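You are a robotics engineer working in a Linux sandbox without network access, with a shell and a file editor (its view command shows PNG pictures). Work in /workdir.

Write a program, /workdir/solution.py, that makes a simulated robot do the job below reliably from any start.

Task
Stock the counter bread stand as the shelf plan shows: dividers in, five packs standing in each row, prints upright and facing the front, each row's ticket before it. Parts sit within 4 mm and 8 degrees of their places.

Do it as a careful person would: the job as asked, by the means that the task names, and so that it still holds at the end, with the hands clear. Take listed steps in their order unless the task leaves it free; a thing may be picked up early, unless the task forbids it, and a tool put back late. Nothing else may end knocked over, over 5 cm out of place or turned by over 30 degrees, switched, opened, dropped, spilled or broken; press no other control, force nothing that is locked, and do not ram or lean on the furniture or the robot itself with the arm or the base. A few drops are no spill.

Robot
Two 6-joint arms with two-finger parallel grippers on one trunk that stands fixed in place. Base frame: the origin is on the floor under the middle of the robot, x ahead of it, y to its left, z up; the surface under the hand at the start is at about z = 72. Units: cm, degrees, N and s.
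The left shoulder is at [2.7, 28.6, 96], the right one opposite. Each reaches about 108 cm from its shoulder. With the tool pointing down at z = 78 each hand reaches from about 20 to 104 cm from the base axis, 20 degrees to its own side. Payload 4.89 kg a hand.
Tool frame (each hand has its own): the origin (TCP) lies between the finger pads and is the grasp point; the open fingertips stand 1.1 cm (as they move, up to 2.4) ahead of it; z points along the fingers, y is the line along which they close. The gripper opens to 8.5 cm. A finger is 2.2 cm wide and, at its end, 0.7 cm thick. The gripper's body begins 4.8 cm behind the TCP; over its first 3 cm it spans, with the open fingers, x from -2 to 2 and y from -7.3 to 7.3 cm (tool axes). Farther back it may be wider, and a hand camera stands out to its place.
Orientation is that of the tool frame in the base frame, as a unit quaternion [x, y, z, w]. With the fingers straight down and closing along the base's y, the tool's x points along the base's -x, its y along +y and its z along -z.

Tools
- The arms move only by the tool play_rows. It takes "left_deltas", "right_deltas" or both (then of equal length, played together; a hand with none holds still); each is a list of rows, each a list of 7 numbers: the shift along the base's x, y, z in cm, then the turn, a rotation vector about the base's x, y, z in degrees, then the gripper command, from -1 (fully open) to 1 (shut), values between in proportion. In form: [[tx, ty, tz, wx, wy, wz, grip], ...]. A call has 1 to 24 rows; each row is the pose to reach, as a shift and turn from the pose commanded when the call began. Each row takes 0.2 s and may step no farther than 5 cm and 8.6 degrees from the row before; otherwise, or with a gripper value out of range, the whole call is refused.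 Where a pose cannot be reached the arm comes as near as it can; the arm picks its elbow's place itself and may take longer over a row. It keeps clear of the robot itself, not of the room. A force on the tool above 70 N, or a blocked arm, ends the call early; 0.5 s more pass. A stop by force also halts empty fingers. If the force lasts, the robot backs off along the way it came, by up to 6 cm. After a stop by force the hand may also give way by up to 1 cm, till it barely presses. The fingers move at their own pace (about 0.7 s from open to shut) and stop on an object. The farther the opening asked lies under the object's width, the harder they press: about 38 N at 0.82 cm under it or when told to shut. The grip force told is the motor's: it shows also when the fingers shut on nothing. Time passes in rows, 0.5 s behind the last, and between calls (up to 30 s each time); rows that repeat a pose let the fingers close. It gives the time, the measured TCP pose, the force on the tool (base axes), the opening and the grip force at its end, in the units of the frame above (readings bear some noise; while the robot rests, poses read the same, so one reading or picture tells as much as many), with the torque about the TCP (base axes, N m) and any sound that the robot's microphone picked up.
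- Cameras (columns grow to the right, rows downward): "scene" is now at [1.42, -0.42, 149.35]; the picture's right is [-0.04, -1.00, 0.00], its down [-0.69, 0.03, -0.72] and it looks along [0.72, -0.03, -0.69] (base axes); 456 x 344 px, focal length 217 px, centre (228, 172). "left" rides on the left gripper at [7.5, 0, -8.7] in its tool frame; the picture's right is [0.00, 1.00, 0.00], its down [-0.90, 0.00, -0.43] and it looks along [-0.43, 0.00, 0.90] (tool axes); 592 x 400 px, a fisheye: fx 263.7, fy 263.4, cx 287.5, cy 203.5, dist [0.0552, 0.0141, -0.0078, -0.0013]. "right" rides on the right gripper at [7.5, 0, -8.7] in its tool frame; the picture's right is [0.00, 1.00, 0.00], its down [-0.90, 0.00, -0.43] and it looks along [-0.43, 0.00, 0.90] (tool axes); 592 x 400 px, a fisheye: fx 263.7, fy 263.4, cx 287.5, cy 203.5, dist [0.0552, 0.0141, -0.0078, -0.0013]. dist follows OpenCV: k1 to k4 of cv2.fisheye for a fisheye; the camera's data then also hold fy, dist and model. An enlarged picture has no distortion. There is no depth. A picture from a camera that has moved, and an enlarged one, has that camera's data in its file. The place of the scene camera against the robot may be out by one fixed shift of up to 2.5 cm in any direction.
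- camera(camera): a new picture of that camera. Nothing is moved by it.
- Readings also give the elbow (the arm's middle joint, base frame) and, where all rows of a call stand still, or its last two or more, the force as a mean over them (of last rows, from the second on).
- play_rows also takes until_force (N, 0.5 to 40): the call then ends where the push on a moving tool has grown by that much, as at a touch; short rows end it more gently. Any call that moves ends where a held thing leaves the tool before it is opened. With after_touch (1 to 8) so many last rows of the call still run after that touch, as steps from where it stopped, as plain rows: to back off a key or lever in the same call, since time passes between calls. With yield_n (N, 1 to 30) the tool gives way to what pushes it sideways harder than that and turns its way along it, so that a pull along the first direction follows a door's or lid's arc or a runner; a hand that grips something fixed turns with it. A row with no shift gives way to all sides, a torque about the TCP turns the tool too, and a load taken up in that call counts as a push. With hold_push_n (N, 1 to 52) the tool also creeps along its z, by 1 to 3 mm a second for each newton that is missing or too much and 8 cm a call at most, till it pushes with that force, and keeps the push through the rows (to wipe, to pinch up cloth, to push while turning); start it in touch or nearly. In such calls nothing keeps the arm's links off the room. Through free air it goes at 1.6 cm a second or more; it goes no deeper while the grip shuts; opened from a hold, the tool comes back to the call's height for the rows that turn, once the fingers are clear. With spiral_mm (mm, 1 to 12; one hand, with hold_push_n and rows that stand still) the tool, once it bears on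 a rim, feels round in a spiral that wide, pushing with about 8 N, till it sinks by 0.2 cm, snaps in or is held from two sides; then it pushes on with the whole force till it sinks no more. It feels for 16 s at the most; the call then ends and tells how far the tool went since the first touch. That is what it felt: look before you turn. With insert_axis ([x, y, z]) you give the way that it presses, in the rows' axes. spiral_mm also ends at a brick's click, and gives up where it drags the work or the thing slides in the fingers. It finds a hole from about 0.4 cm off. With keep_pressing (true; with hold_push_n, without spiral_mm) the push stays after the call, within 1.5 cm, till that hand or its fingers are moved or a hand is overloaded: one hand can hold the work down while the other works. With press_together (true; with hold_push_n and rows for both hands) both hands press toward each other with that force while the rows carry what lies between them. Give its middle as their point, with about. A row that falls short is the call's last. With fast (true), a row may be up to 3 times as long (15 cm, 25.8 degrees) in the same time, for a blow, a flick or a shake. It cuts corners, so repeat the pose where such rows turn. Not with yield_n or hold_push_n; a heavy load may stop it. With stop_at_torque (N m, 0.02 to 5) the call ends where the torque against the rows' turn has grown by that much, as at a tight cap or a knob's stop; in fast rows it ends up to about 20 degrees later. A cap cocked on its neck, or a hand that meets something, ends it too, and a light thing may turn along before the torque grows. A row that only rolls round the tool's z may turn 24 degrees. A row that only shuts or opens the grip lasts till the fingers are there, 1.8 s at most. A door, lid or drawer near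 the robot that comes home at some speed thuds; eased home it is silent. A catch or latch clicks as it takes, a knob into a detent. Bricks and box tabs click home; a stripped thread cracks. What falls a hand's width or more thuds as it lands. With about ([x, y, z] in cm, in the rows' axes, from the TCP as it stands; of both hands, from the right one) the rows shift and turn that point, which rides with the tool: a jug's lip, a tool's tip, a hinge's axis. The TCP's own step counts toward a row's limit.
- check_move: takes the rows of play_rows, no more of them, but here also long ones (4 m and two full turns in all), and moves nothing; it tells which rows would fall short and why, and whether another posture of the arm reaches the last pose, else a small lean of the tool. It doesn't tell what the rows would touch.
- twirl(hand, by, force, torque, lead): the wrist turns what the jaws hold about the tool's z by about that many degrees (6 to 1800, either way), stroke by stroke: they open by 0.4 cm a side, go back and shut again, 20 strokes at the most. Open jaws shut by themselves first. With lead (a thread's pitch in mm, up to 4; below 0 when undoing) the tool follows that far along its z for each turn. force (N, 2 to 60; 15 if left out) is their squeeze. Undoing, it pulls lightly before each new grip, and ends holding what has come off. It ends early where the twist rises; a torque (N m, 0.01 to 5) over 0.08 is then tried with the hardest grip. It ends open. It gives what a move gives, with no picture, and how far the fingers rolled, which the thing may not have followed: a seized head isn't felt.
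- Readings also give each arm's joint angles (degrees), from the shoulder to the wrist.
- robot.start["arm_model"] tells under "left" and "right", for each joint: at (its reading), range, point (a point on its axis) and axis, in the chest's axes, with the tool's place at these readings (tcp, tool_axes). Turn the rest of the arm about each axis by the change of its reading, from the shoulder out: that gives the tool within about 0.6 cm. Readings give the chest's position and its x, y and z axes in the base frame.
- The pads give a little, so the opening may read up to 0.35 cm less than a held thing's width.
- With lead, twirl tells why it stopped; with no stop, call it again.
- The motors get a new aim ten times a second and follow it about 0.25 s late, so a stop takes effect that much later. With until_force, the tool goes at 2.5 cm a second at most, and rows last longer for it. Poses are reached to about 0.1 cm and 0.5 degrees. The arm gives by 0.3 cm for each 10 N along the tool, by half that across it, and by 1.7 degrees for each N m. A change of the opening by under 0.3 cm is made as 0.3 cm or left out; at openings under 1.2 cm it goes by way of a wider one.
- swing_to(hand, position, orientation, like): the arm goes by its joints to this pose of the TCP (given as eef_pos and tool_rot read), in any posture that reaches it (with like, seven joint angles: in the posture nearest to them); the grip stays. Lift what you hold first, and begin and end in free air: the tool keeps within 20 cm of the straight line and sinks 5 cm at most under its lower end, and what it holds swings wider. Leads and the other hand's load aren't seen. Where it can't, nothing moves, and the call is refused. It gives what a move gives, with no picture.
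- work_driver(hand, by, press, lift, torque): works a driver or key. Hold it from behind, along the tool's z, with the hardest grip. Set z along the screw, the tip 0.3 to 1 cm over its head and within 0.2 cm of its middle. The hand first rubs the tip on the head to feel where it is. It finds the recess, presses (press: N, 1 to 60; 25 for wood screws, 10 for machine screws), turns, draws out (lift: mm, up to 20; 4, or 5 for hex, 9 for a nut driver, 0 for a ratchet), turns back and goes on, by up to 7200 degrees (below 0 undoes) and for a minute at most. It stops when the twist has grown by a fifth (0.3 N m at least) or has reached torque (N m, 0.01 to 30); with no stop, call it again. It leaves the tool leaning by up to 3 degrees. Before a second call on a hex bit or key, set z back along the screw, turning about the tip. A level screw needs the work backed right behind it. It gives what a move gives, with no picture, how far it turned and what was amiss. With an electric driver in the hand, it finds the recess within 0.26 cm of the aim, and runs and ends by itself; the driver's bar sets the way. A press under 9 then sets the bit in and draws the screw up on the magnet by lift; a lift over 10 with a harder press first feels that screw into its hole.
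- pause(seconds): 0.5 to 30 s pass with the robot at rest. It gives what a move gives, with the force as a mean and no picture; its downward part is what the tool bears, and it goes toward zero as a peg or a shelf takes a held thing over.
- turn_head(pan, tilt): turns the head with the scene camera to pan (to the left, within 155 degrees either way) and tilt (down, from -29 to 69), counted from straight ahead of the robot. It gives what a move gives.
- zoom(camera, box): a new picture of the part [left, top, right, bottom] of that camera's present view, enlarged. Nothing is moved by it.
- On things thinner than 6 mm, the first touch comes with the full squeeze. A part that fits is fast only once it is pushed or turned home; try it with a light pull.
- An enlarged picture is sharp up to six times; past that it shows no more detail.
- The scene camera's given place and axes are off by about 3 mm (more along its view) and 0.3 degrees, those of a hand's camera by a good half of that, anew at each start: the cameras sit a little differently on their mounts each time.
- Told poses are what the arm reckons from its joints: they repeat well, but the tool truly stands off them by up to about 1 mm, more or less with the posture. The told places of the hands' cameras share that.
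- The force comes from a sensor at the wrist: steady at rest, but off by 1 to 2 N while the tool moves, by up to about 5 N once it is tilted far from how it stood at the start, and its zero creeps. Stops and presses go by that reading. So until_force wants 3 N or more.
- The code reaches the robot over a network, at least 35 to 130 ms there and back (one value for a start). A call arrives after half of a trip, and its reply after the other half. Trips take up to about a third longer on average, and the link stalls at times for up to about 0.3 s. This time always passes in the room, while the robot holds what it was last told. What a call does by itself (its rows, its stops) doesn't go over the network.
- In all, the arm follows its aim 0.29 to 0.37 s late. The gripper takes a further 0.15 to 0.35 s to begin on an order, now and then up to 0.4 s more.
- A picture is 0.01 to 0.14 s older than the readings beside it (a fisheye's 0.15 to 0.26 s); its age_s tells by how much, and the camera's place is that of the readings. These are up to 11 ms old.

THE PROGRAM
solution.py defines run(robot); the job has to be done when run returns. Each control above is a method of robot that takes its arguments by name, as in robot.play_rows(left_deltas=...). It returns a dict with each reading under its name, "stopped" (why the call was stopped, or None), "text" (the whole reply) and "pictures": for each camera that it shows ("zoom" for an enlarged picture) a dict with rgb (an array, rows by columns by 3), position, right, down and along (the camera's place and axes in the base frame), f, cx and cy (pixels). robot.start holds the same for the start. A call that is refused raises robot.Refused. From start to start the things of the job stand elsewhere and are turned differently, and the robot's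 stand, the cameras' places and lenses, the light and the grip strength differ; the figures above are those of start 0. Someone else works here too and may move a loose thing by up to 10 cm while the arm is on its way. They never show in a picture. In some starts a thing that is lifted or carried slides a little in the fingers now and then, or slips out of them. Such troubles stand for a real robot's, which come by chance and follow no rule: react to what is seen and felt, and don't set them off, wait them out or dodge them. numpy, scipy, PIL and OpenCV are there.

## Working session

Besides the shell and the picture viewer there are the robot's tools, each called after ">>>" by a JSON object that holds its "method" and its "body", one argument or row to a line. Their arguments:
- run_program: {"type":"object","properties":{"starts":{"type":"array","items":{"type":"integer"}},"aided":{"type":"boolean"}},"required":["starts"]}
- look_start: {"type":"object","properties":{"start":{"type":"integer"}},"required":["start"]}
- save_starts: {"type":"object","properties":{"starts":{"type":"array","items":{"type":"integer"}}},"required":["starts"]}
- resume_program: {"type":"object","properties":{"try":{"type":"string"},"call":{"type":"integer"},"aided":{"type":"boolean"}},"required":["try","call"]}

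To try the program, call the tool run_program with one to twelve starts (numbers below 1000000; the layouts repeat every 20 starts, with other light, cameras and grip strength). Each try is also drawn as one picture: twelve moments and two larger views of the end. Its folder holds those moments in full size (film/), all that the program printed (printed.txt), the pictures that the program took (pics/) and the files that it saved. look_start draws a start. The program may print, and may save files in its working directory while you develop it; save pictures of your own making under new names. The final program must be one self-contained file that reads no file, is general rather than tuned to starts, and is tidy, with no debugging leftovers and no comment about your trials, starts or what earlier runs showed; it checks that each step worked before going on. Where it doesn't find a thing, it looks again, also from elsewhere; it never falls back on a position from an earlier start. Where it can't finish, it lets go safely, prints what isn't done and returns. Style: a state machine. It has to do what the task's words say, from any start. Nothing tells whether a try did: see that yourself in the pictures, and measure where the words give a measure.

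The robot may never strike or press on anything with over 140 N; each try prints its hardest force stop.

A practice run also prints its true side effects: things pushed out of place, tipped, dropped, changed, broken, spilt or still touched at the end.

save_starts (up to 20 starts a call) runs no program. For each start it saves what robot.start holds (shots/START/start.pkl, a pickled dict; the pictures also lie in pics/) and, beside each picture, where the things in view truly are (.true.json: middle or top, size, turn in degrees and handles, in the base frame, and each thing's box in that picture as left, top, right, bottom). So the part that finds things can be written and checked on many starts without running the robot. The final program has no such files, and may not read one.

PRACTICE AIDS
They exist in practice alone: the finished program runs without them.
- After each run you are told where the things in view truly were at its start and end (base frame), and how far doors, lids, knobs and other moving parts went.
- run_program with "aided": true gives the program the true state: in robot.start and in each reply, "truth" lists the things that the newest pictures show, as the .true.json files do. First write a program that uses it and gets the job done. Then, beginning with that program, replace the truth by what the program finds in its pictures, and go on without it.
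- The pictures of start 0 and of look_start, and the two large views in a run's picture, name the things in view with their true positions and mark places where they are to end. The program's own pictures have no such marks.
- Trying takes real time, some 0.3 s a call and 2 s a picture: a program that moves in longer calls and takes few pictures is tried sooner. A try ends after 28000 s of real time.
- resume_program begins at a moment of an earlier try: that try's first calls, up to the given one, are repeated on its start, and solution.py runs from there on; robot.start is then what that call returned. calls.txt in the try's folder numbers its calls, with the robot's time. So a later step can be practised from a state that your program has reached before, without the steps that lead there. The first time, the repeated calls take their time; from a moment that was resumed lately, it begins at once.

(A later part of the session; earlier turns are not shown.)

```bash
cd /workdir/dev && cat src/c_vision.py
```

```text
# ---------------------------------------------------------------- finding shapes in pictures

class View:
    """An undistorted picture, its camera's pose, and the boxes (pose, low, high) that hide things in it."""

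    def __init__(self, picture, white, correction, screens=()):
        self.pose = frame(picture["right"], picture["along"], picture["position"]) @ correction
        self.focal, self.centre = picture["f"], np.array([picture["cx"], picture["cy"]]) - 0.5
        self.colour = cv2.GaussianBlur((picture["rgb"] / white).astype(np.float32), (0, 0), 0.8)
        self.size = np.array(self.colour.shape[1::-1])
        self.screens = list(screens)
        self.tints, self.masks = {}, {}

    @property
    def eye(self):
        return self.pose[:3, 3]

    def project(self, points):
        local = (np.asarray(points) - self.eye) @ self.pose[:3, :3]
        return self.focal * local[..., :2] / np.maximum(local[..., 2:], 1.0) + self.centre

    def onto(self, pixels, height):
        """Where the rays through the pixels meet a level plane."""
        rays = (np.asarray(pixels) - self.centre) / self.focal @ self.pose[:3, :2].T + self.pose[:3, 2]
        return self.eye + rays * (height - self.eye[2]) / np.minimum(rays[..., 2:], -1e-3)

    def shows(self, points, screens=()):
        pixels = self.project(points)
        shown = np.all((pixels > 3) & (pixels < self.size - 4), axis=1) & ((points - self.eye) @ self.pose[:3, 2] > 1)
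        for pose, low, high in [*self.screens, *screens]:
            eye = apply(inverse(pose), self.eye)
            shares = (np.array([low, high]) - eye)[:, None] / (apply(inverse(pose), points) - eye + 1e-9)
            entry, leave = shares.min(0).max(1), shares.max(0).min(1)
            shown &= (entry > np.minimum(leave, 1)) | (leave < 0)
        return shown

    def tint(self, paint):
        if paint not in self.tints:
            self.tints[paint] = tint(paint, self.colour)
        return self.tints[paint]

    def mask(self, paint):
        if paint not in self.masks:
            self.masks[paint] = np.clip(5 * self.tint(paint) - 2.5, 0, 1)
        return self.masks[paint]

    def painted(self, paint, points):
        """The share of the points that look painted."""
        return float(sample(self.mask(paint), self.project(points)[None]).mean())

    def draw(self, shape, pose):
        """The shape as a small black and white picture, and the pixel at its top left."""
        pixels = np.clip(self.project(apply(pose, shape.starts)), -self.size, 2 * self.size)
        corner = np.clip(pixels.min(0), 0, self.size).astype(int) - 6
        canvas = np.zeros((np.clip(pixels.max(0), 0, self.size).astype(int) + 7 - corner)[::-1], np.uint8)
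        for index in np.flatnonzero(shape.facing(apply(inverse(pose), self.eye))):
            cv2.fillConvexPoly(canvas, (16 * (pixels[shape.owners == index] - corner)).astype(np.int32), 1, shift=4)
        return canvas, corner

    def spots(self, paint, height, cell):
        """Places on the counter, one to a cell of that size, where the paint shows at that height."""
        points = self.onto(np.argwhere(self.mask(paint)[::2, ::2] > 0.5)[:, ::-1] * 2, height)
        points = points[on_counter(points)]
        points = points[self.shows(points)]
        _, cells, counts = np.unique(np.round(points[:, :2] / cell), axis=0, return_inverse=True, return_counts=True)
        return [points[cells.ravel() == index].mean(0) for index in np.argsort(-counts) if counts[index] >= 5]


def on_counter(points):
    return (np.abs(points[..., 0] - 80) < 42) & (np.abs(points[..., 1]) < 80)


def sample(image, pixels):
    return cv2.remap(image, pixels.astype(np.float32), None, cv2.INTER_LINEAR, borderMode=cv2.BORDER_REPLICATE)


class Outline:
    """Points on a shape's visible outline, each paired with the nearest edge of its paint in a view."""

    def __init__(self, shape, pose, view, reach, screens=()):
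        starts, ends = shape.contour(apply(inverse(pose), view.eye))
        runs = view.project(apply(pose, ends)) - view.project(apply(pose, starts))
        counts = np.clip(np.round(np.linalg.norm(runs, axis=1) / 4), 1, 60).astype(int)
        edge = np.repeat(np.arange(len(counts)), counts)
        shares = (np.arange(len(edge)) - (np.cumsum(counts) - counts)[edge] + 0.5) / counts[edge]
        points = starts[edge] + shares[:, None] * (ends - starts)[edge]
        normals = unit(runs[edge, ::-1] * [-1, 1])
        pixels = view.project(apply(pose, points))
        canvas, corner = view.draw(shape, pose)
        beside = np.clip(np.round(pixels + 2.2 * normals - corner), 0, np.array(canvas.shape[::-1]) - 1).astype(int)
        kept = view.shows(apply(pose, points), screens) & (canvas[beside[:, 1], beside[:, 0]] == 0)
        self.view, self.count = view, int(kept.sum())
        points, pixels, normals = points[kept], pixels[kept], normals[kept]
        offsets = self.edge_offsets(shape.paint, pixels, normals, reach) if self.count else np.zeros(0)
        found = np.isfinite(offsets)
        self.points, self.normals = points[found], normals[found]
        self.edges = pixels[found] + offsets[found, None] * self.normals

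    def edge_offsets(self, paint, pixels, normals, reach):
        """How far out the paint ends at each pixel, or NaN."""
        steps = np.arange(-reach - 2, reach + 3)
        lines = pixels[:, None] + steps[:, None] * normals[:, None]
        colour, painted = sample(self.view.colour, lines), sample(self.view.tint(paint), lines)
        contrast = np.linalg.norm(colour[:, 2:] - colour[:, :-2], axis=2)
        drop = painted[:, :-4] - painted[:, 4:]
        before, peak, after = contrast[:, :-2], contrast[:, 1:-1], contrast[:, 2:]
        merit = np.where((drop > 0.3) & (peak >= before) & (peak > after) & (peak > 0.03),
                         drop * np.sqrt(peak) / (1 + (steps[2:-2] / reach) ** 2), 0)
        best = np.arange(len(merit)), merit.argmax(1)
        between = 0.5 * (before - after)[best] / np.minimum((before - 2 * peak + after)[best], -1e-6)
        return np.where(merit[best] > 0, steps[2:-2][best[1]] + between, np.nan)

    def misses(self, pose):
        return np.sum((self.view.project(apply(pose, self.points)) - self.edges) * self.normals, axis=1)


Fit = collections.namedtuple("Fit", "pose share")


def fit(shapes, views, guess, spread, screens=(), reaches=(12, 8, 5, 3), hinge=0.0):
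    """Lays a shape's outline on the edges in the views, and tells what share of it was found.

    spread says how far the guess may be off along and about its levelled axes, which lie at the hinge's height."""
    pivot = levelled(guess @ shift(z=hinge))
    rest, spread, offset = inverse(pivot) @ guess, np.maximum(spread, 1e-3), np.zeros(6)

    def misses(vector):
        return np.concatenate([outline.misses(pivot @ twist(vector) @ rest) for outline in outlines])

    for reach in reaches:
        outlines = [Outline(shape, pivot @ twist(offset) @ rest, view, reach, screens)
                    for shape in shapes for view in views]
        for _ in range(3):
            miss = misses(offset)
            slopes = np.column_stack([(misses(offset + 0.01 * axis) - miss) / 0.01 for axis in np.eye(6)])
            weighted = slopes.T / ((reach / 3) ** 2 + miss ** 2) / 4
            offset -= np.linalg.solve(weighted @ slopes + np.diag(spread ** -2), weighted @ miss + offset / spread ** 2)
    found = np.sum(1 / (1 + (1.5 * misses(offset) / reaches[-1]) ** 4))
    return Fit(pivot @ twist(offset) @ rest, found / (sum(outline.count for outline in outlines) + 3))


def slide(shape, view, guess, radius):
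    """Shifts a guess sideways, by up to the radius, to where the shape best covers its paint."""
    drawn, corner = view.draw(shape, guess)
    if drawn.sum() < 12:
        return Fit(guess, 0.0)
    rim = cv2.dilate(drawn, np.ones((9, 9), np.uint8)) - drawn
    stencil = (drawn / drawn.sum() - 0.7 * rim / max(rim.sum(), 1)).astype(np.float32)
    middle = apply(guess, shape.middles.mean(0))
    reach = int(radius * view.focal / np.linalg.norm(middle - view.eye)) + 1
    area = cv2.warpAffine(view.mask(shape.paint), np.column_stack([np.eye(2), reach - corner]),
                          (drawn.shape[1] + 2 * reach, drawn.shape[0] + 2 * reach), flags=cv2.INTER_NEAREST)
    _, cover, _, where = cv2.minMaxLoc(cv2.matchTemplate(area, stencil, cv2.TM_CCORR))
    moved = view.onto(view.project(middle) + where - reach, middle[2])
    return Fit(shift(*(moved - middle)) @ guess, cover)


def best_first(fits):
    return sorted(fits, key=lambda found: -found.share)


def search(shapes, view, guesses, radius, spread, tries=12, plausible=lambda pose: True):
    """Fits the shapes from the most promising guesses; the best fit comes first."""
    chosen = []
    for pose, cover in best_first(slide(shapes[0], view, guess, radius) for guess in guesses):
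        if cover < 0.25 or len(chosen) == tries:
            break
        if plausible(pose) and not any(near(pose, other, 1.0, 5) for other in chosen):
            chosen.append(pose)
    fits = (fit(shapes, [view], pose, spread) for pose in chosen)
    return best_first(found for found in fits if plausible(found.pose))


def headed_all_ways(spots, posture, step):
    """Guesses that put the origin of a posture at each spot."""
    return [shift(*spot) @ turn(z=angle) @ posture for spot in spots for angle in range(0, 360, step)]
```

```bash
cd /workdir/dev && cat src/d_hand.py src/e_parts.py
```

```text
# ---------------------------------------------------------------- arms and hands

FULL_OPENING = 8.5
SOFT_SQUEEZE = 5.3
FINGERS_DOWN = frame([-1, 0, 0], [0, 0, -1])
CAMERA_ON_TOOL = frame([0, 1, 0], [-0.43, 0, 0.903], [7.5, 0, -8.7])
TRAVEL_Z = TABLE_Z + 18.0


def tip_reach(opening):
    """How far the fingertips stand ahead of the TCP."""
    return float(np.interp(opening, [0, 2, 3.5, 5, 6.5, 8.5], [2.38, 2.36, 2.25, 2.03, 1.72, 1.1]))


def gripper_boxes(tool, opening):
    """Boxes (pose, low, high) round the fingers, their links and the palm."""
    tip, half = tip_reach(opening), opening / 2
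    finger = [((-1.2, half - 0.1, tip - 4.0), (1.2, half + 1.4, tip + 0.1)),
              ((-1.6, half + 0.1, tip - 6.0), (1.6, half + 3.3, tip - 3.9)),
              ((-2.0, min(half, 0.6 + half / 2), -8.5), (2.0, 6.8, tip - 5.3))]
    return ([(tool @ turn(z=angle), low, high) for angle in (0, 180) for low, high in finger]
            + [(tool, (-3.2, -4.0, -14.0), (3.2, 4.0, -6.0))])


def gripper_corners(opening):
    """Outer points of the knuckles, the camera, the box opposite it and the wrist, in the tool's axes."""
    spans = [((-1.5, 1.5), opening / 2 + 3.2, (tip_reach(opening) - 4.35,)), ((-2.0, 2.0), 6.75, (-7.3,)),
             ((6.4, 9.9), 1.9, (-8.3, -11.6)), ((-5.4,), 1.7, (-8.4, -12.2)), ((-4.0, 4.0), 4.0, (-14, -20, -28))]
    return np.array([(x, y, z) for xs, half, zs in spans for x in xs for y in (-half, half) for z in zs])


def any_inside(points, boxes):
    for pose, low, high in boxes:
        local = apply(inverse(pose), points)
        if np.all((local > low) & (local < high), axis=-1).any():
            return True
    return False


class Arm:
    """Closed-form kinematics of one arm in its elbow-up posture; the left mirrors the right."""

    def __init__(self, model, chest):
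        points, axes = np.array(model["point"]), np.array(model["axis"])
        self.mirror = np.array([1.0, np.sign(axes[0][2]), 1.0])
        self.base = points[0] + chest
        self.upper = np.linalg.norm(np.cross(points[3] - points[1], axes[1]))
        self.fore = np.linalg.norm(np.cross(points[4] - points[3], axes[1]))
        self.offset = abs((points[5] - points[0]) @ axes[1])
        self.wrist = abs((points[6] - points[5]) @ axes[5])
        self.tool = abs((model["tcp"] - points[5]) @ axes[6])

    def solve(self, tool):
        """Angles that fix the tool's orientation (pan, pitch, swing, roll), and the reach to spare."""
        x_axis, z_axis = tool[:3, 0] * self.mirror, tool[:3, 2] * self.mirror
        wrist = (tool[:3, 3] - self.base) * self.mirror - self.tool * z_axis
        radius = np.sqrt(max(wrist[0] ** 2 + wrist[1] ** 2 - self.offset ** 2, 1.0))
        pan = np.arctan2(wrist[1], wrist[0]) - np.arctan2(self.offset, radius)
        back = turn(z=-np.degrees(pan))[:3, :3]
        x_axis, z_axis = back @ x_axis, back @ z_axis
        pitch = np.arctan2(-z_axis[0], -z_axis[2])
        link = np.array([np.cos(pitch), 0, -np.sin(pitch)])
        roll = np.arctan2(z_axis @ np.cross(x_axis, link), -link @ x_axis)
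        stretch = np.hypot(radius - self.wrist * link[0], wrist[2] - self.wrist * link[2])
        angles = np.degrees([pan, pitch, np.arccos(np.clip(z_axis[1], -1, 1)), roll])
        return angles, min(self.upper + self.fore - stretch, stretch - 22.0)

    def spare(self, tool):
        """How much farther than this the arm could reach; below 0 if it can't take the pose."""
        (pan, _, swing, roll), left_over = self.solve(tool)
        return left_over if abs(roll) < 170 and 20 < swing < 160 and abs(pan) < 75 else -1.0

    def orientation(self, angles):
        pan, pitch, swing, roll = angles
        axes = (turn(z=pan) @ turn(y=pitch) @ turn(x=-swing) @ turn(y=roll))[:3, :3]
        return frame(-axes[:, 0] * self.mirror, axes[:, 1] * self.mirror)


class Link:
    """The robot, with its newest readings kept at hand."""

    def __init__(self, robot):
        self.robot = robot
        self.readings = dict(robot.start)

    def call(self, control, **arguments):
        reply = getattr(self.robot, control)(**arguments)
        self.readings.update(reply)
        return reply


class Hand:
    """One arm with its gripper. Moves return why they were stopped, or None."""

    def __init__(self, link, side):
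        self.link, self.side = link, side
        self.arm = Arm(link.readings["arm_model"][side], np.array(link.readings["chest position"]))
        self.asked, self.trim = self.opening, 0.0
        self.rest = shift(38, 1.24 * self.arm.base[1], TABLE_Z + 32) @ FINGERS_DOWN
        self.tall_things = []

    def reading(self, name):
        return self.link.readings[f"{self.side}_{name}"]

    @property
    def pose(self):
        pose = shift(*self.reading("eef_pos"))
        pose[:3, :3] = Rotation.from_quat(self.reading("tool_rot")).as_matrix()
        return pose

    @property
    def opening(self):
        return self.reading("opening")

    @property
    def squeeze(self):
        return self.reading("grasp_force")

    @property
    def force(self):
        return np.array(self.reading("wrist_force"))

    def play(self, poses, opening=None, **options):
        """Plays one row for each pose, in as few calls as it takes."""
        if opening is not None:
            self.asked = opening
        grip = float(np.clip(1 - 2 * self.asked / FULL_OPENING, -1, 1))
        origin = self.pose
        for first in range(0, len(poses), 24):
            batch = poses[first:first + 24]
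            rows = [[*(pose[:3, 3] - origin[:3, 3]).tolist(), *untwist(pose @ inverse(origin))[3:].tolist(), grip]
                    for pose in batch]
            reply = self.link.call("play_rows", **{f"{self.side}_deltas": rows}, **options)
            stopped = reply["stopped"] or next((name for name in reply if "out of reach" in name), None)
            if stopped:
                return stopped
            origin = batch[-1]
        return None

    def line(self, start, end, step):
        """Poses on a straight line, with the wrist turning the way that its joints allow."""
        first, last = self.arm.solve(start)[0], self.arm.solve(end)[0]
        distance, angle = apart(start, end)
        count = int(max(1, np.ceil(distance / step), np.ceil(angle / 8)))
        while True:
            poses = [shift(*(start[:3, 3] + share * (end[:3, 3] - start[:3, 3])))
                     @ self.arm.orientation(first + share * (last - first))
                     for share in np.linspace(0, 1, count + 1)]
            if all(apart(a, b)[1] < 8.3 for a, b in zip(poses, poses[1:])):
                return poses[1:]
            count += 1 + count // 8

    def follow(self, legs, opening=None, **options):
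        """Goes through the legs, each a goal pose and the length of a row on the way there."""
        poses, start = [], self.pose
        for end, step in legs:
            poses += self.line(start, end, step)
            start = end
        return self.play(poses + poses[-1:] * 2, opening, **options)

    def go(self, goal, step=3.0, opening=None, **options):
        return self.follow([(goal, step)], opening, **options)

    def passes(self, tool):
        """Whether the hand, with a part in it, keeps off the tall things."""
        load = [(x, y, 6.5) for x in (-6, 6) for y in (-3, 3)]
        return not any_inside(apply(tool, [*gripper_corners(FULL_OPENING), *load]), self.tall_things)

    def travel(self, goal, opening=None):
        """Goes up, across and down, over the low things and round the tall ones."""
        ends = [shift(z=max(TRAVEL_Z - pose[2, 3], 0)) @ pose for pose in (self.pose, goal)]
        way = ends
        for back in (8, 16):
            if not all(self.passes(pose) for a, b in zip(way, way[1:]) for pose in self.line(a, b, 2.0)[1:-2]):
                way = [ends[0], *(shift(x=-back) @ end for end in ends if end[0, 3] > 80), ends[1]]
        stopped = self.follow([(way[0], 2.5), *((pose, 4.5) for pose in way[1:]), (goal, 2.5)], opening)
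        if not stopped and not near(self.pose, goal, 0.5, 1.5):
            stopped = self.go(goal)
        return stopped

    def grip(self, opening):
        return self.play([self.pose], opening)

    def close(self, grip):
        """Shuts on a thin part. A wide one is only pinched; what the squeeze turns out to be trims the next pinch."""
        for _ in range(5 if grip.ask else 0):
            stopped = self.grip(grip.ask + self.trim)
            if not stopped and self.opening < grip.width + 0.15 and self.squeeze < 12:
                self.trim = float(np.clip(self.trim + (self.squeeze - SOFT_SQUEEZE) / 45, -0.2, 0.1))
                if abs(self.squeeze - SOFT_SQUEEZE) < 1.6:
                    return
            self.grip(grip.width + 0.4)
        self.grip(grip.ask and grip.ask + self.trim)

    def park(self):
        if apart(self.pose, self.rest)[0] > 2:
            return self.travel(self.rest)
        return None

    def viewpoint(self, target, distance, glance, yaw):
        """A pose from which the camera sees the target that far off the vertical, or as near to it as it can."""
        outward = unit((target - self.arm.base) * [1, 1, 0])
        for slant in range(max(glance - 38, 0), 61, 5):
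            tool = twist([0, 0, 0, *(slant * np.cross(outward, UP))]) @ turn(z=yaw) @ FINGERS_DOWN
            sight = apply(tool @ CAMERA_ON_TOOL @ turn(x=25 - min(glance, 38)), [0, 0, distance])
            tool = shift(*(target - sight)) @ tool
            if self.arm.spare(tool) > 1 and tool[2, 3] > TABLE_Z + 14 and self.passes(tool):
                return tool
        return None


# ---------------------------------------------------------------- the kinds of part

# pose: the tool in the part's axes; width: of the part between the pads; ajar, ask: openings before and in the hold.
Grip = collections.namedtuple("Grip", "pose width ajar ask cost")


def grip_pose(tip, width, yaw, tilt):
    """The tool coming from above with its fingertips at a point of the part, tilted in the plane of its pads."""
    return shift(*tip) @ turn(z=yaw) @ FINGERS_DOWN @ turn(y=tilt) @ shift(z=-tip_reach(width))


def distinct(fits, least, distance):
    """The poses of the fits that are good enough, without those that repeat a better one."""
    poses = []
    for pose, share in best_first(fits):
        if share >= least and all(apart(pose, other)[0] > distance for other in poses):
            poses.append(pose)
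    return poses


class Part:
    """What the kinds of part have in common. Each kind gives:

    half: half its size; shapes: what is seen of it; grips: the ways to hold it;
    play_in_hand, play_in_seat: how far its pose may be off there;
    entry: the height over its seat at which it is still free; push: the force that ends its way down;
    probes: sideways shifts to try in turn if it catches; let_go: by how much the fingers open from it."""

    half = np.zeros(3)
    probes = [(0, 0)]
    glance = 13

    def fit_in_hand(self, view, guess):
        return fit(self.shapes, [view], guess, self.play_in_hand, reaches=(24, 12, 6, 4), hinge=0.8)

    def box(self, pose, margin=0.0):
        return pose, -self.half - margin, self.half + margin

    def as_gripped(self, pose):
        """The pose that the part takes when the fingers close on it."""
        return levelled(pose)

    def as_set_down(self, seat):
        return seat


def nose_down(angle, back, up):
    """A divider tipped forward about its lower back corner, and shifted."""
    return shift(10.85 + back, 0, up - 2.5) @ turn(y=-angle) @ shift(-10.85, 0, 2.5)


class Divider(Part):
    name = "divider"
    half = np.array([10.85, 0.15, 2.5])
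    shapes = [Shape("white edge", strip([(-10.8, 2.5), (10.8, 2.5)], -0.16, 0.16))]
    grips = [Grip(grip_pose((0, 0, abs(tilt) / 75 - 0.7), 0.3, yaw, tilt), 0.3, 2.0, 0.0, abs(tilt) / 15)
             for yaw in (0, 180) for tilt in (0, -15, -30, -45)]
    play_in_hand, play_in_seat = [0, 0.05, 0, 0, 0, 0.4], [0.2, 0.3, 0.1, 0, 0.5, 1]
    entry, push, let_go = nose_down(-4.2, -1, 9), 10, 1.2
    perch = nose_down(-4.2, -1, 0)
    way_down = [(nose_down(10, 0, 4.3), 0.15), (nose_down(0, 0, 0.4), 0.2), (shift(z=-0.3), 0.15)]
    probes = [(0, 0), (0, 0), (0, 0.2), (0, -0.2)]

    def clues(self, view):
        """Wood that is far from all print comes first."""
        prints = [spot for paint in (*COLOURS, "yellow") for spot in view.spots(paint, TABLE_Z + 4, 4)]
        return sorted(view.spots("wood", TABLE_Z + 2, 10),
                      key=lambda spot: -min([12, *(np.linalg.norm(spot - other) for other in prints)]))[:3]

    def sightings(self, view, expected=None):
        """Top edges that stand over a wooden rack."""
        gleam = (view.mask("white edge") > 0.5).astype(np.uint8)
        lines = cv2.HoughLinesP(gleam, 1, np.pi / 360, 50, minLineLength=60, maxLineGap=6)
        fits = []
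        for line in [] if lines is None else lines.reshape(-1, 2, 2):
            ends = view.onto(line, TABLE_Z + 5.8)
            if not (on_counter(ends).all() and view.shows(ends).any()):
                continue
            guess = frame((ends[1] - ends[0]) * np.sign(ends[1, 0] - ends[0, 0] + 1e-6), UP, ends.mean(0) - 2.5 * UP)
            along = np.arange(-16, 16, 0.25)
            beside = apply(guess, [[(x, y, -1.3) for x in along] for y in (-1.0, -0.6, 0.6, 1.0)])
            wooden = along[sample(view.mask("wood"), view.project(beside)).max(0) > 0.5]
            if len(wooden) > 24 and np.ptp(wooden) < 13:
                guess = guess @ shift(x=wooden.min() + 5)
                if not any(near(guess, found.pose, 0.6, 1) for found in fits):
                    fits.append(fit(self.shapes, [view], guess, [0.5, 1, 0, 0, 0, 4], reaches=(8, 5, 3)))
        poses = distinct([found for found in fits if self.overhangs(view, found.pose)], 0.4, 2.5)
        return sorted(poses, key=lambda pose: abs(pose[1, 3]) if expected is None else apart(pose, expected)[0])

    def overhangs(self, view, pose):
        """Whether the top edge also stands out from the bare counter, as no gap between two things does."""
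        lines = apply(pose, [[(x, y, 2.5) for x in np.arange(-10.5, 10.6, 0.25)] for y in (-0.6, 0, 0.6)])
        bare = sample(view.colour, view.project(lines)).min(axis=(0, 2)) > 0.5
        return np.sum(bare & (sample(view.mask("white edge"), view.project(lines))[1] > 0.5) & view.shows(lines[1])) > 10


def askew(yaw, lean, up):
    """A pack turned and leant about its bottom, and lifted. Turned, it is shorter than its row is wide."""
    return shift(0, -yaw / 130, up - 3.3) @ turn(z=yaw) @ turn(y=lean) @ shift(z=3.3)


CARTON_PITCH = 5.17


class Pack(Part):
    half = np.array([1.75, 5.85, 3.3])
    grips = [Grip(grip_pose((0, 0, abs(tilt) / 70 - 0.2), 3.5, yaw, tilt), 3.48, 5.3, 3.31, cost + abs(tilt) / 15)
             for yaw, cost in ((-90, 0), (90, 1.5)) for tilt in (0, -9, 9, -17, 17, -24, 24, -31, 31)]
    play_in_hand, play_in_seat = [0.03, 0.06, 0.5, 0.8, 12, 0.5], [1.0, 0.4, 0.05, 1, 10, 5]
    entry, push, let_go = askew(-20, -4, 7.2), 4, 0.55
    way_down = [(askew(-20, -4, 6.9), 0.4), (askew(-20, -7, 2.9), 0.45), (askew(0, -7, 1.2), 0.25),
                (askew(0, -7, 0.5), 0.35), (askew(0, -7, -0.2), 0.15)]

    def __init__(self, colour):
        self.name, self.colour = f"{colour} pack", colour
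        self.shapes = [Shape(colour, BAND), Shape((colour, "crust"), BAND, BUN)]

    def clues(self, view):
        spots = view.spots(self.colour, TABLE_Z + 5.5, 8)
        return [np.mean([other for other in spots if np.linalg.norm(other - spot) < 16], axis=0) for spot in spots]

    def sightings(self, view, expected=None):
        """Standing packs; those with none in front of them come first."""
        def has_bun(pose):
            return view.painted("crust", apply(pose, [(-0.3, y, 1.2) for y in np.linspace(-2.5, 0.3, 8)])) > 0.5

        def found_from(guesses, radius, lean, yaw):
            return search(self.shapes, view, guesses, radius, [2, 2, 0.1, 0.5, lean, yaw], 20, has_bun)

        poses = [] if expected is None else distinct(found_from([expected], 1.5, 8, 5), 0.5, 3.0)
        if not poses:
            spots = view.spots(self.colour, TABLE_Z + 5.7, 4)
            guesses = headed_all_ways(spots, shift(0.8, -2.3, -2) @ turn(y=12), 20)
            poses = distinct(found_from(guesses, 2.5, 5, 15), 0.42, 3.0)
        column = [levelled(pose) @ shift(x=CARTON_PITCH * place) @ turn(y=lean)
                  for pose in poses[:1] for place in range(-4, 2) for lean in (15, 0, 30, -15)]
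        poses = distinct(found_from(poses + column, 1.5, 8, 4), 0.5, 3.0)
        return sorted(poses, key=lambda pose: sum((inverse(pose) @ other)[0, 3] < -1 for other in poses))

    def as_gripped(self, pose):
        upright = levelled(pose)
        return upright @ shift(x=-2.3 * pose[:3, 2] @ upright[:3, 0])

    def as_set_down(self, seat):
        """Upright on the place of its bottom, which leaves room for a finger behind it."""
        return levelled(seat) @ shift(x=-3.4 * seat[0, 2])


class Ticket(Part):
    half = np.array([0.2, 2.8, 2.2])
    grips = ([Grip(grip_pose((0, 0, 0.3), 0.4, yaw, tilt), 0.4, 1.8, 0.0, abs(tilt) / 15)
              for yaw in (-90, 90) for tilt in (0, -15, 15, -30, 30, 45)]
             + [Grip(grip_pose((0, 0, 1.0), 0, 0, tilt) @ shift(z=1.8), 5.6, 6.6, 5.3, 4 + abs(tilt) / 15)
                for tilt in (-15, -25, -35, -45)])
    play_in_hand, play_in_seat = [0.05, 0.25, 1, 1, 1, 1], [0.3, 0.3, 0.3, 2, 6, 2]
    entry, push, let_go = shift(z=2.8), 6, 0.9
    way_down = [(shift(z=2.0), 0.2), (shift(z=-0.4), 0.15)]
    probes = [(0, 0), (0, 0.2), (0, -0.2), (0.17, 0), (-0.17, 0)]
    glance = 38

    def __init__(self, colour):
        self.name, self.colour = f"{colour} ticket", colour
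        self.shapes = [Shape((colour, "yellow"), cuboid((-0.2, -2.8, -1.1), self.half)),
                       Shape("yellow", plate(-2.58, 2.58, -1.1, 1.0, -0.2))]

    def fit_in_hand(self, view, guess):
        """In the hand no holder hides its foot."""
        whole = Shape((self.colour, "yellow"), cuboid(-self.half, self.half))
        return fit([whole], [view], guess, self.play_in_hand, reaches=(24, 12, 6, 4), hinge=1.2)

    def clues(self, view):
        return [pose[:3, 3] for pose in self.sightings(view)] + view.spots("yellow", TABLE_Z + 3, 10)

    def sightings(self, view, expected=None):
        """The ticket with its price in view, or from any side if it is where it was expected."""
        def along(pose, x, z):
            return apply(pose, [(x, y, z) for y in np.linspace(-2.3, 2.3, 12)])

        guesses = [] if expected is None else [expected @ turn(z=yaw) for yaw in (0, -12, 12)]
        fits = search(self.shapes, view, guesses, 1.5, [0.5, 0.5, 0.05, 0, 1.5, 4])
        if not distinct(fits, 0.5, 0):
            guesses = headed_all_ways(view.spots("yellow", TABLE_Z + 3, 4), np.eye(4), 15)
            guesses = [guess for guess in guesses if apply(inverse(guess), view.eye)[0] < -2]
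            fits = [found for found in search(self.shapes, view, guesses, 2.5, [2, 2, 0.05, 0, 1, 10], tries=24)
                    if view.painted("yellow", along(found.pose, -0.2, 0.3)) > 0.3]
        fits = [found for found in fits if view.painted(self.colour, along(found.pose, -0.1, 2.1)) > 0.2]
        return distinct(fits, 0.5, 4.0)[:1]
```

```bash
cd /workdir/dev && cat src/f_cameras.py
```

```text
# ---------------------------------------------------------------- cameras

CLOSE, WIDE, WIDEST = [118, 33, 458, 373], [88, 0, 488, 400], [48, 0, 528, 400]


def white_point(pictures):
    """The colour of the counter top in the pictures."""
    top = np.array([(x, y, TABLE_Z) for x in range(52, 100) for y in range(-60, 60)], float)
    views = [View(picture, 1.0, np.eye(4)) for picture in pictures]
    pixels = np.concatenate([sample(view.colour, view.project(top)[None])[0, view.shows(top)] for view in views])
    low, high = np.percentile(pixels.min(1), [75, 92])
    return np.median(pixels[(pixels.min(1) >= low) & (pixels.min(1) <= high)], axis=0)


class HandCamera:
    """The camera on a hand. Its true seat is found from where it sees the open finger pads."""

    def __init__(self, hand):
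        self.hand = hand
        self.white, self.correction = None, np.eye(4)

    def shoot(self, box):
        return self.hand.link.call("zoom", camera=self.hand.side, box=box)["pictures"]["zoom"]

    def calibrate(self):
        """Moves the open hand to its rest; the brightest of the pictures on the way leaves only the fingers dark."""
        hand, pictures, seats = self.hand, [], []
        inward = -np.sign(hand.rest[1, 3])
        for forward, yaw in ((22, 25), (10, -20), (0, 0), (5, 45), (0, -45)):
            hand.travel(shift(x=forward) @ hand.rest @ turn(z=-inward * yaw), FULL_OPENING)
            pictures.append(self.shoot(CLOSE))
            seats.append(untwist(inverse(hand.pose) @ View(pictures[-1], 1.0, np.eye(4)).pose))
            if len(pictures) < 3:
                continue
            self.white = white_point(pictures)
            blend = dict(pictures[0], rgb=np.max([picture["rgb"] for picture in pictures], axis=0))
            view = View(blend, self.white, np.eye(4), FINGER_BACKS)
            view.pose = twist(np.mean(seats, axis=0))
            pads = fit([OPEN_PADS], [view], np.eye(4), [0.2] * 6, reaches=(18, 10, 5, 3))
            if pads.share > 0.6:
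                self.correction = inverse(view.pose) @ inverse(pads.pose) @ view.pose
                return

    def true_up(self, stand):
        """Looks at the stand before and after half a turn of the wrist, and aims the camera so that both agree."""
        hand, middle, fits = self.hand, stand[:3, 3] + 4 * UP, []
        over = hand.viewpoint(middle, 27, 13, 0)
        for roll in () if over is None else (-90, 90):
            hand.travel(over @ turn(z=roll), 0.0)
            fits.append(fit([STAND, SLOTS], [self.look()], stand, [0.3, 0.3, 0.04, 0, 0, 0.6]))
        if fits and min(found.share for found in fits) > 0.6:
            sideways = (fits[1].pose - fits[0].pose)[:3, 3] @ hand.pose[:3, 1] / 2
            aim = turn(x=np.degrees(sideways / apply(inverse(hand.pose), middle)[2]))
            self.correction = inverse(CAMERA_ON_TOOL) @ aim @ CAMERA_ON_TOOL @ self.correction
            note("aim", sideways, fits[0].share, fits[1].share)

    def look(self, box=None):
        screens = gripper_boxes(self.hand.pose, self.hand.opening) + self.hand.tall_things
        return View(self.shoot(box or WIDE), self.white, self.correction, screens)


class SceneCamera:
    """The head camera. Its views are put together from enlarged tiles."""

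    ZOOM = 4

    def __init__(self, link):
        self.link = link
        self.correction = np.eye(4)

    def look(self, points, screens=()):
        whole = self.link.call("camera", camera="scene")["pictures"]["scene"]
        plain = View(whole, 1.0, self.correction)
        tile = plain.size // self.ZOOM
        pixels = np.clip(plain.project(points), 0, plain.size)
        counts = np.maximum(np.ceil(np.ptp(pixels, axis=0) / tile), 1).astype(int)
        corner = np.clip((pixels.min(0) + pixels.max(0) - counts * tile) // 2, 0, plain.size - counts * tile)
        tiles = [[self.tile(corner + tile * (column, row), tile) for column in range(counts[0])]
                 for row in range(counts[1])]
        joined = dict(tiles[0][0], rgb=np.vstack([np.hstack([each["rgb"] for each in row]) for row in tiles]))
        return View(joined, white_point([whole]), self.correction, screens)

    def tile(self, corner, size):
        box = [int(edge) for edge in (*corner, *(corner + size))]
        return self.link.call("zoom", camera="scene", box=box)["pictures"]["zoom"]

    def calibrate(self, view, stand):
        """Shifts the camera, and this view of it, so that it sees the stand where a hand has measured it."""
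        seen = fit([STAND], [view], slide(STAND, view, stand, 5).pose, [1.5, 1.5, 1.5, 0, 0, 0.3])
        if seen.share > 0.7:
            change = inverse(view.pose) @ stand @ inverse(seen.pose) @ view.pose
            self.correction, view.pose = self.correction @ change, view.pose @ change
```

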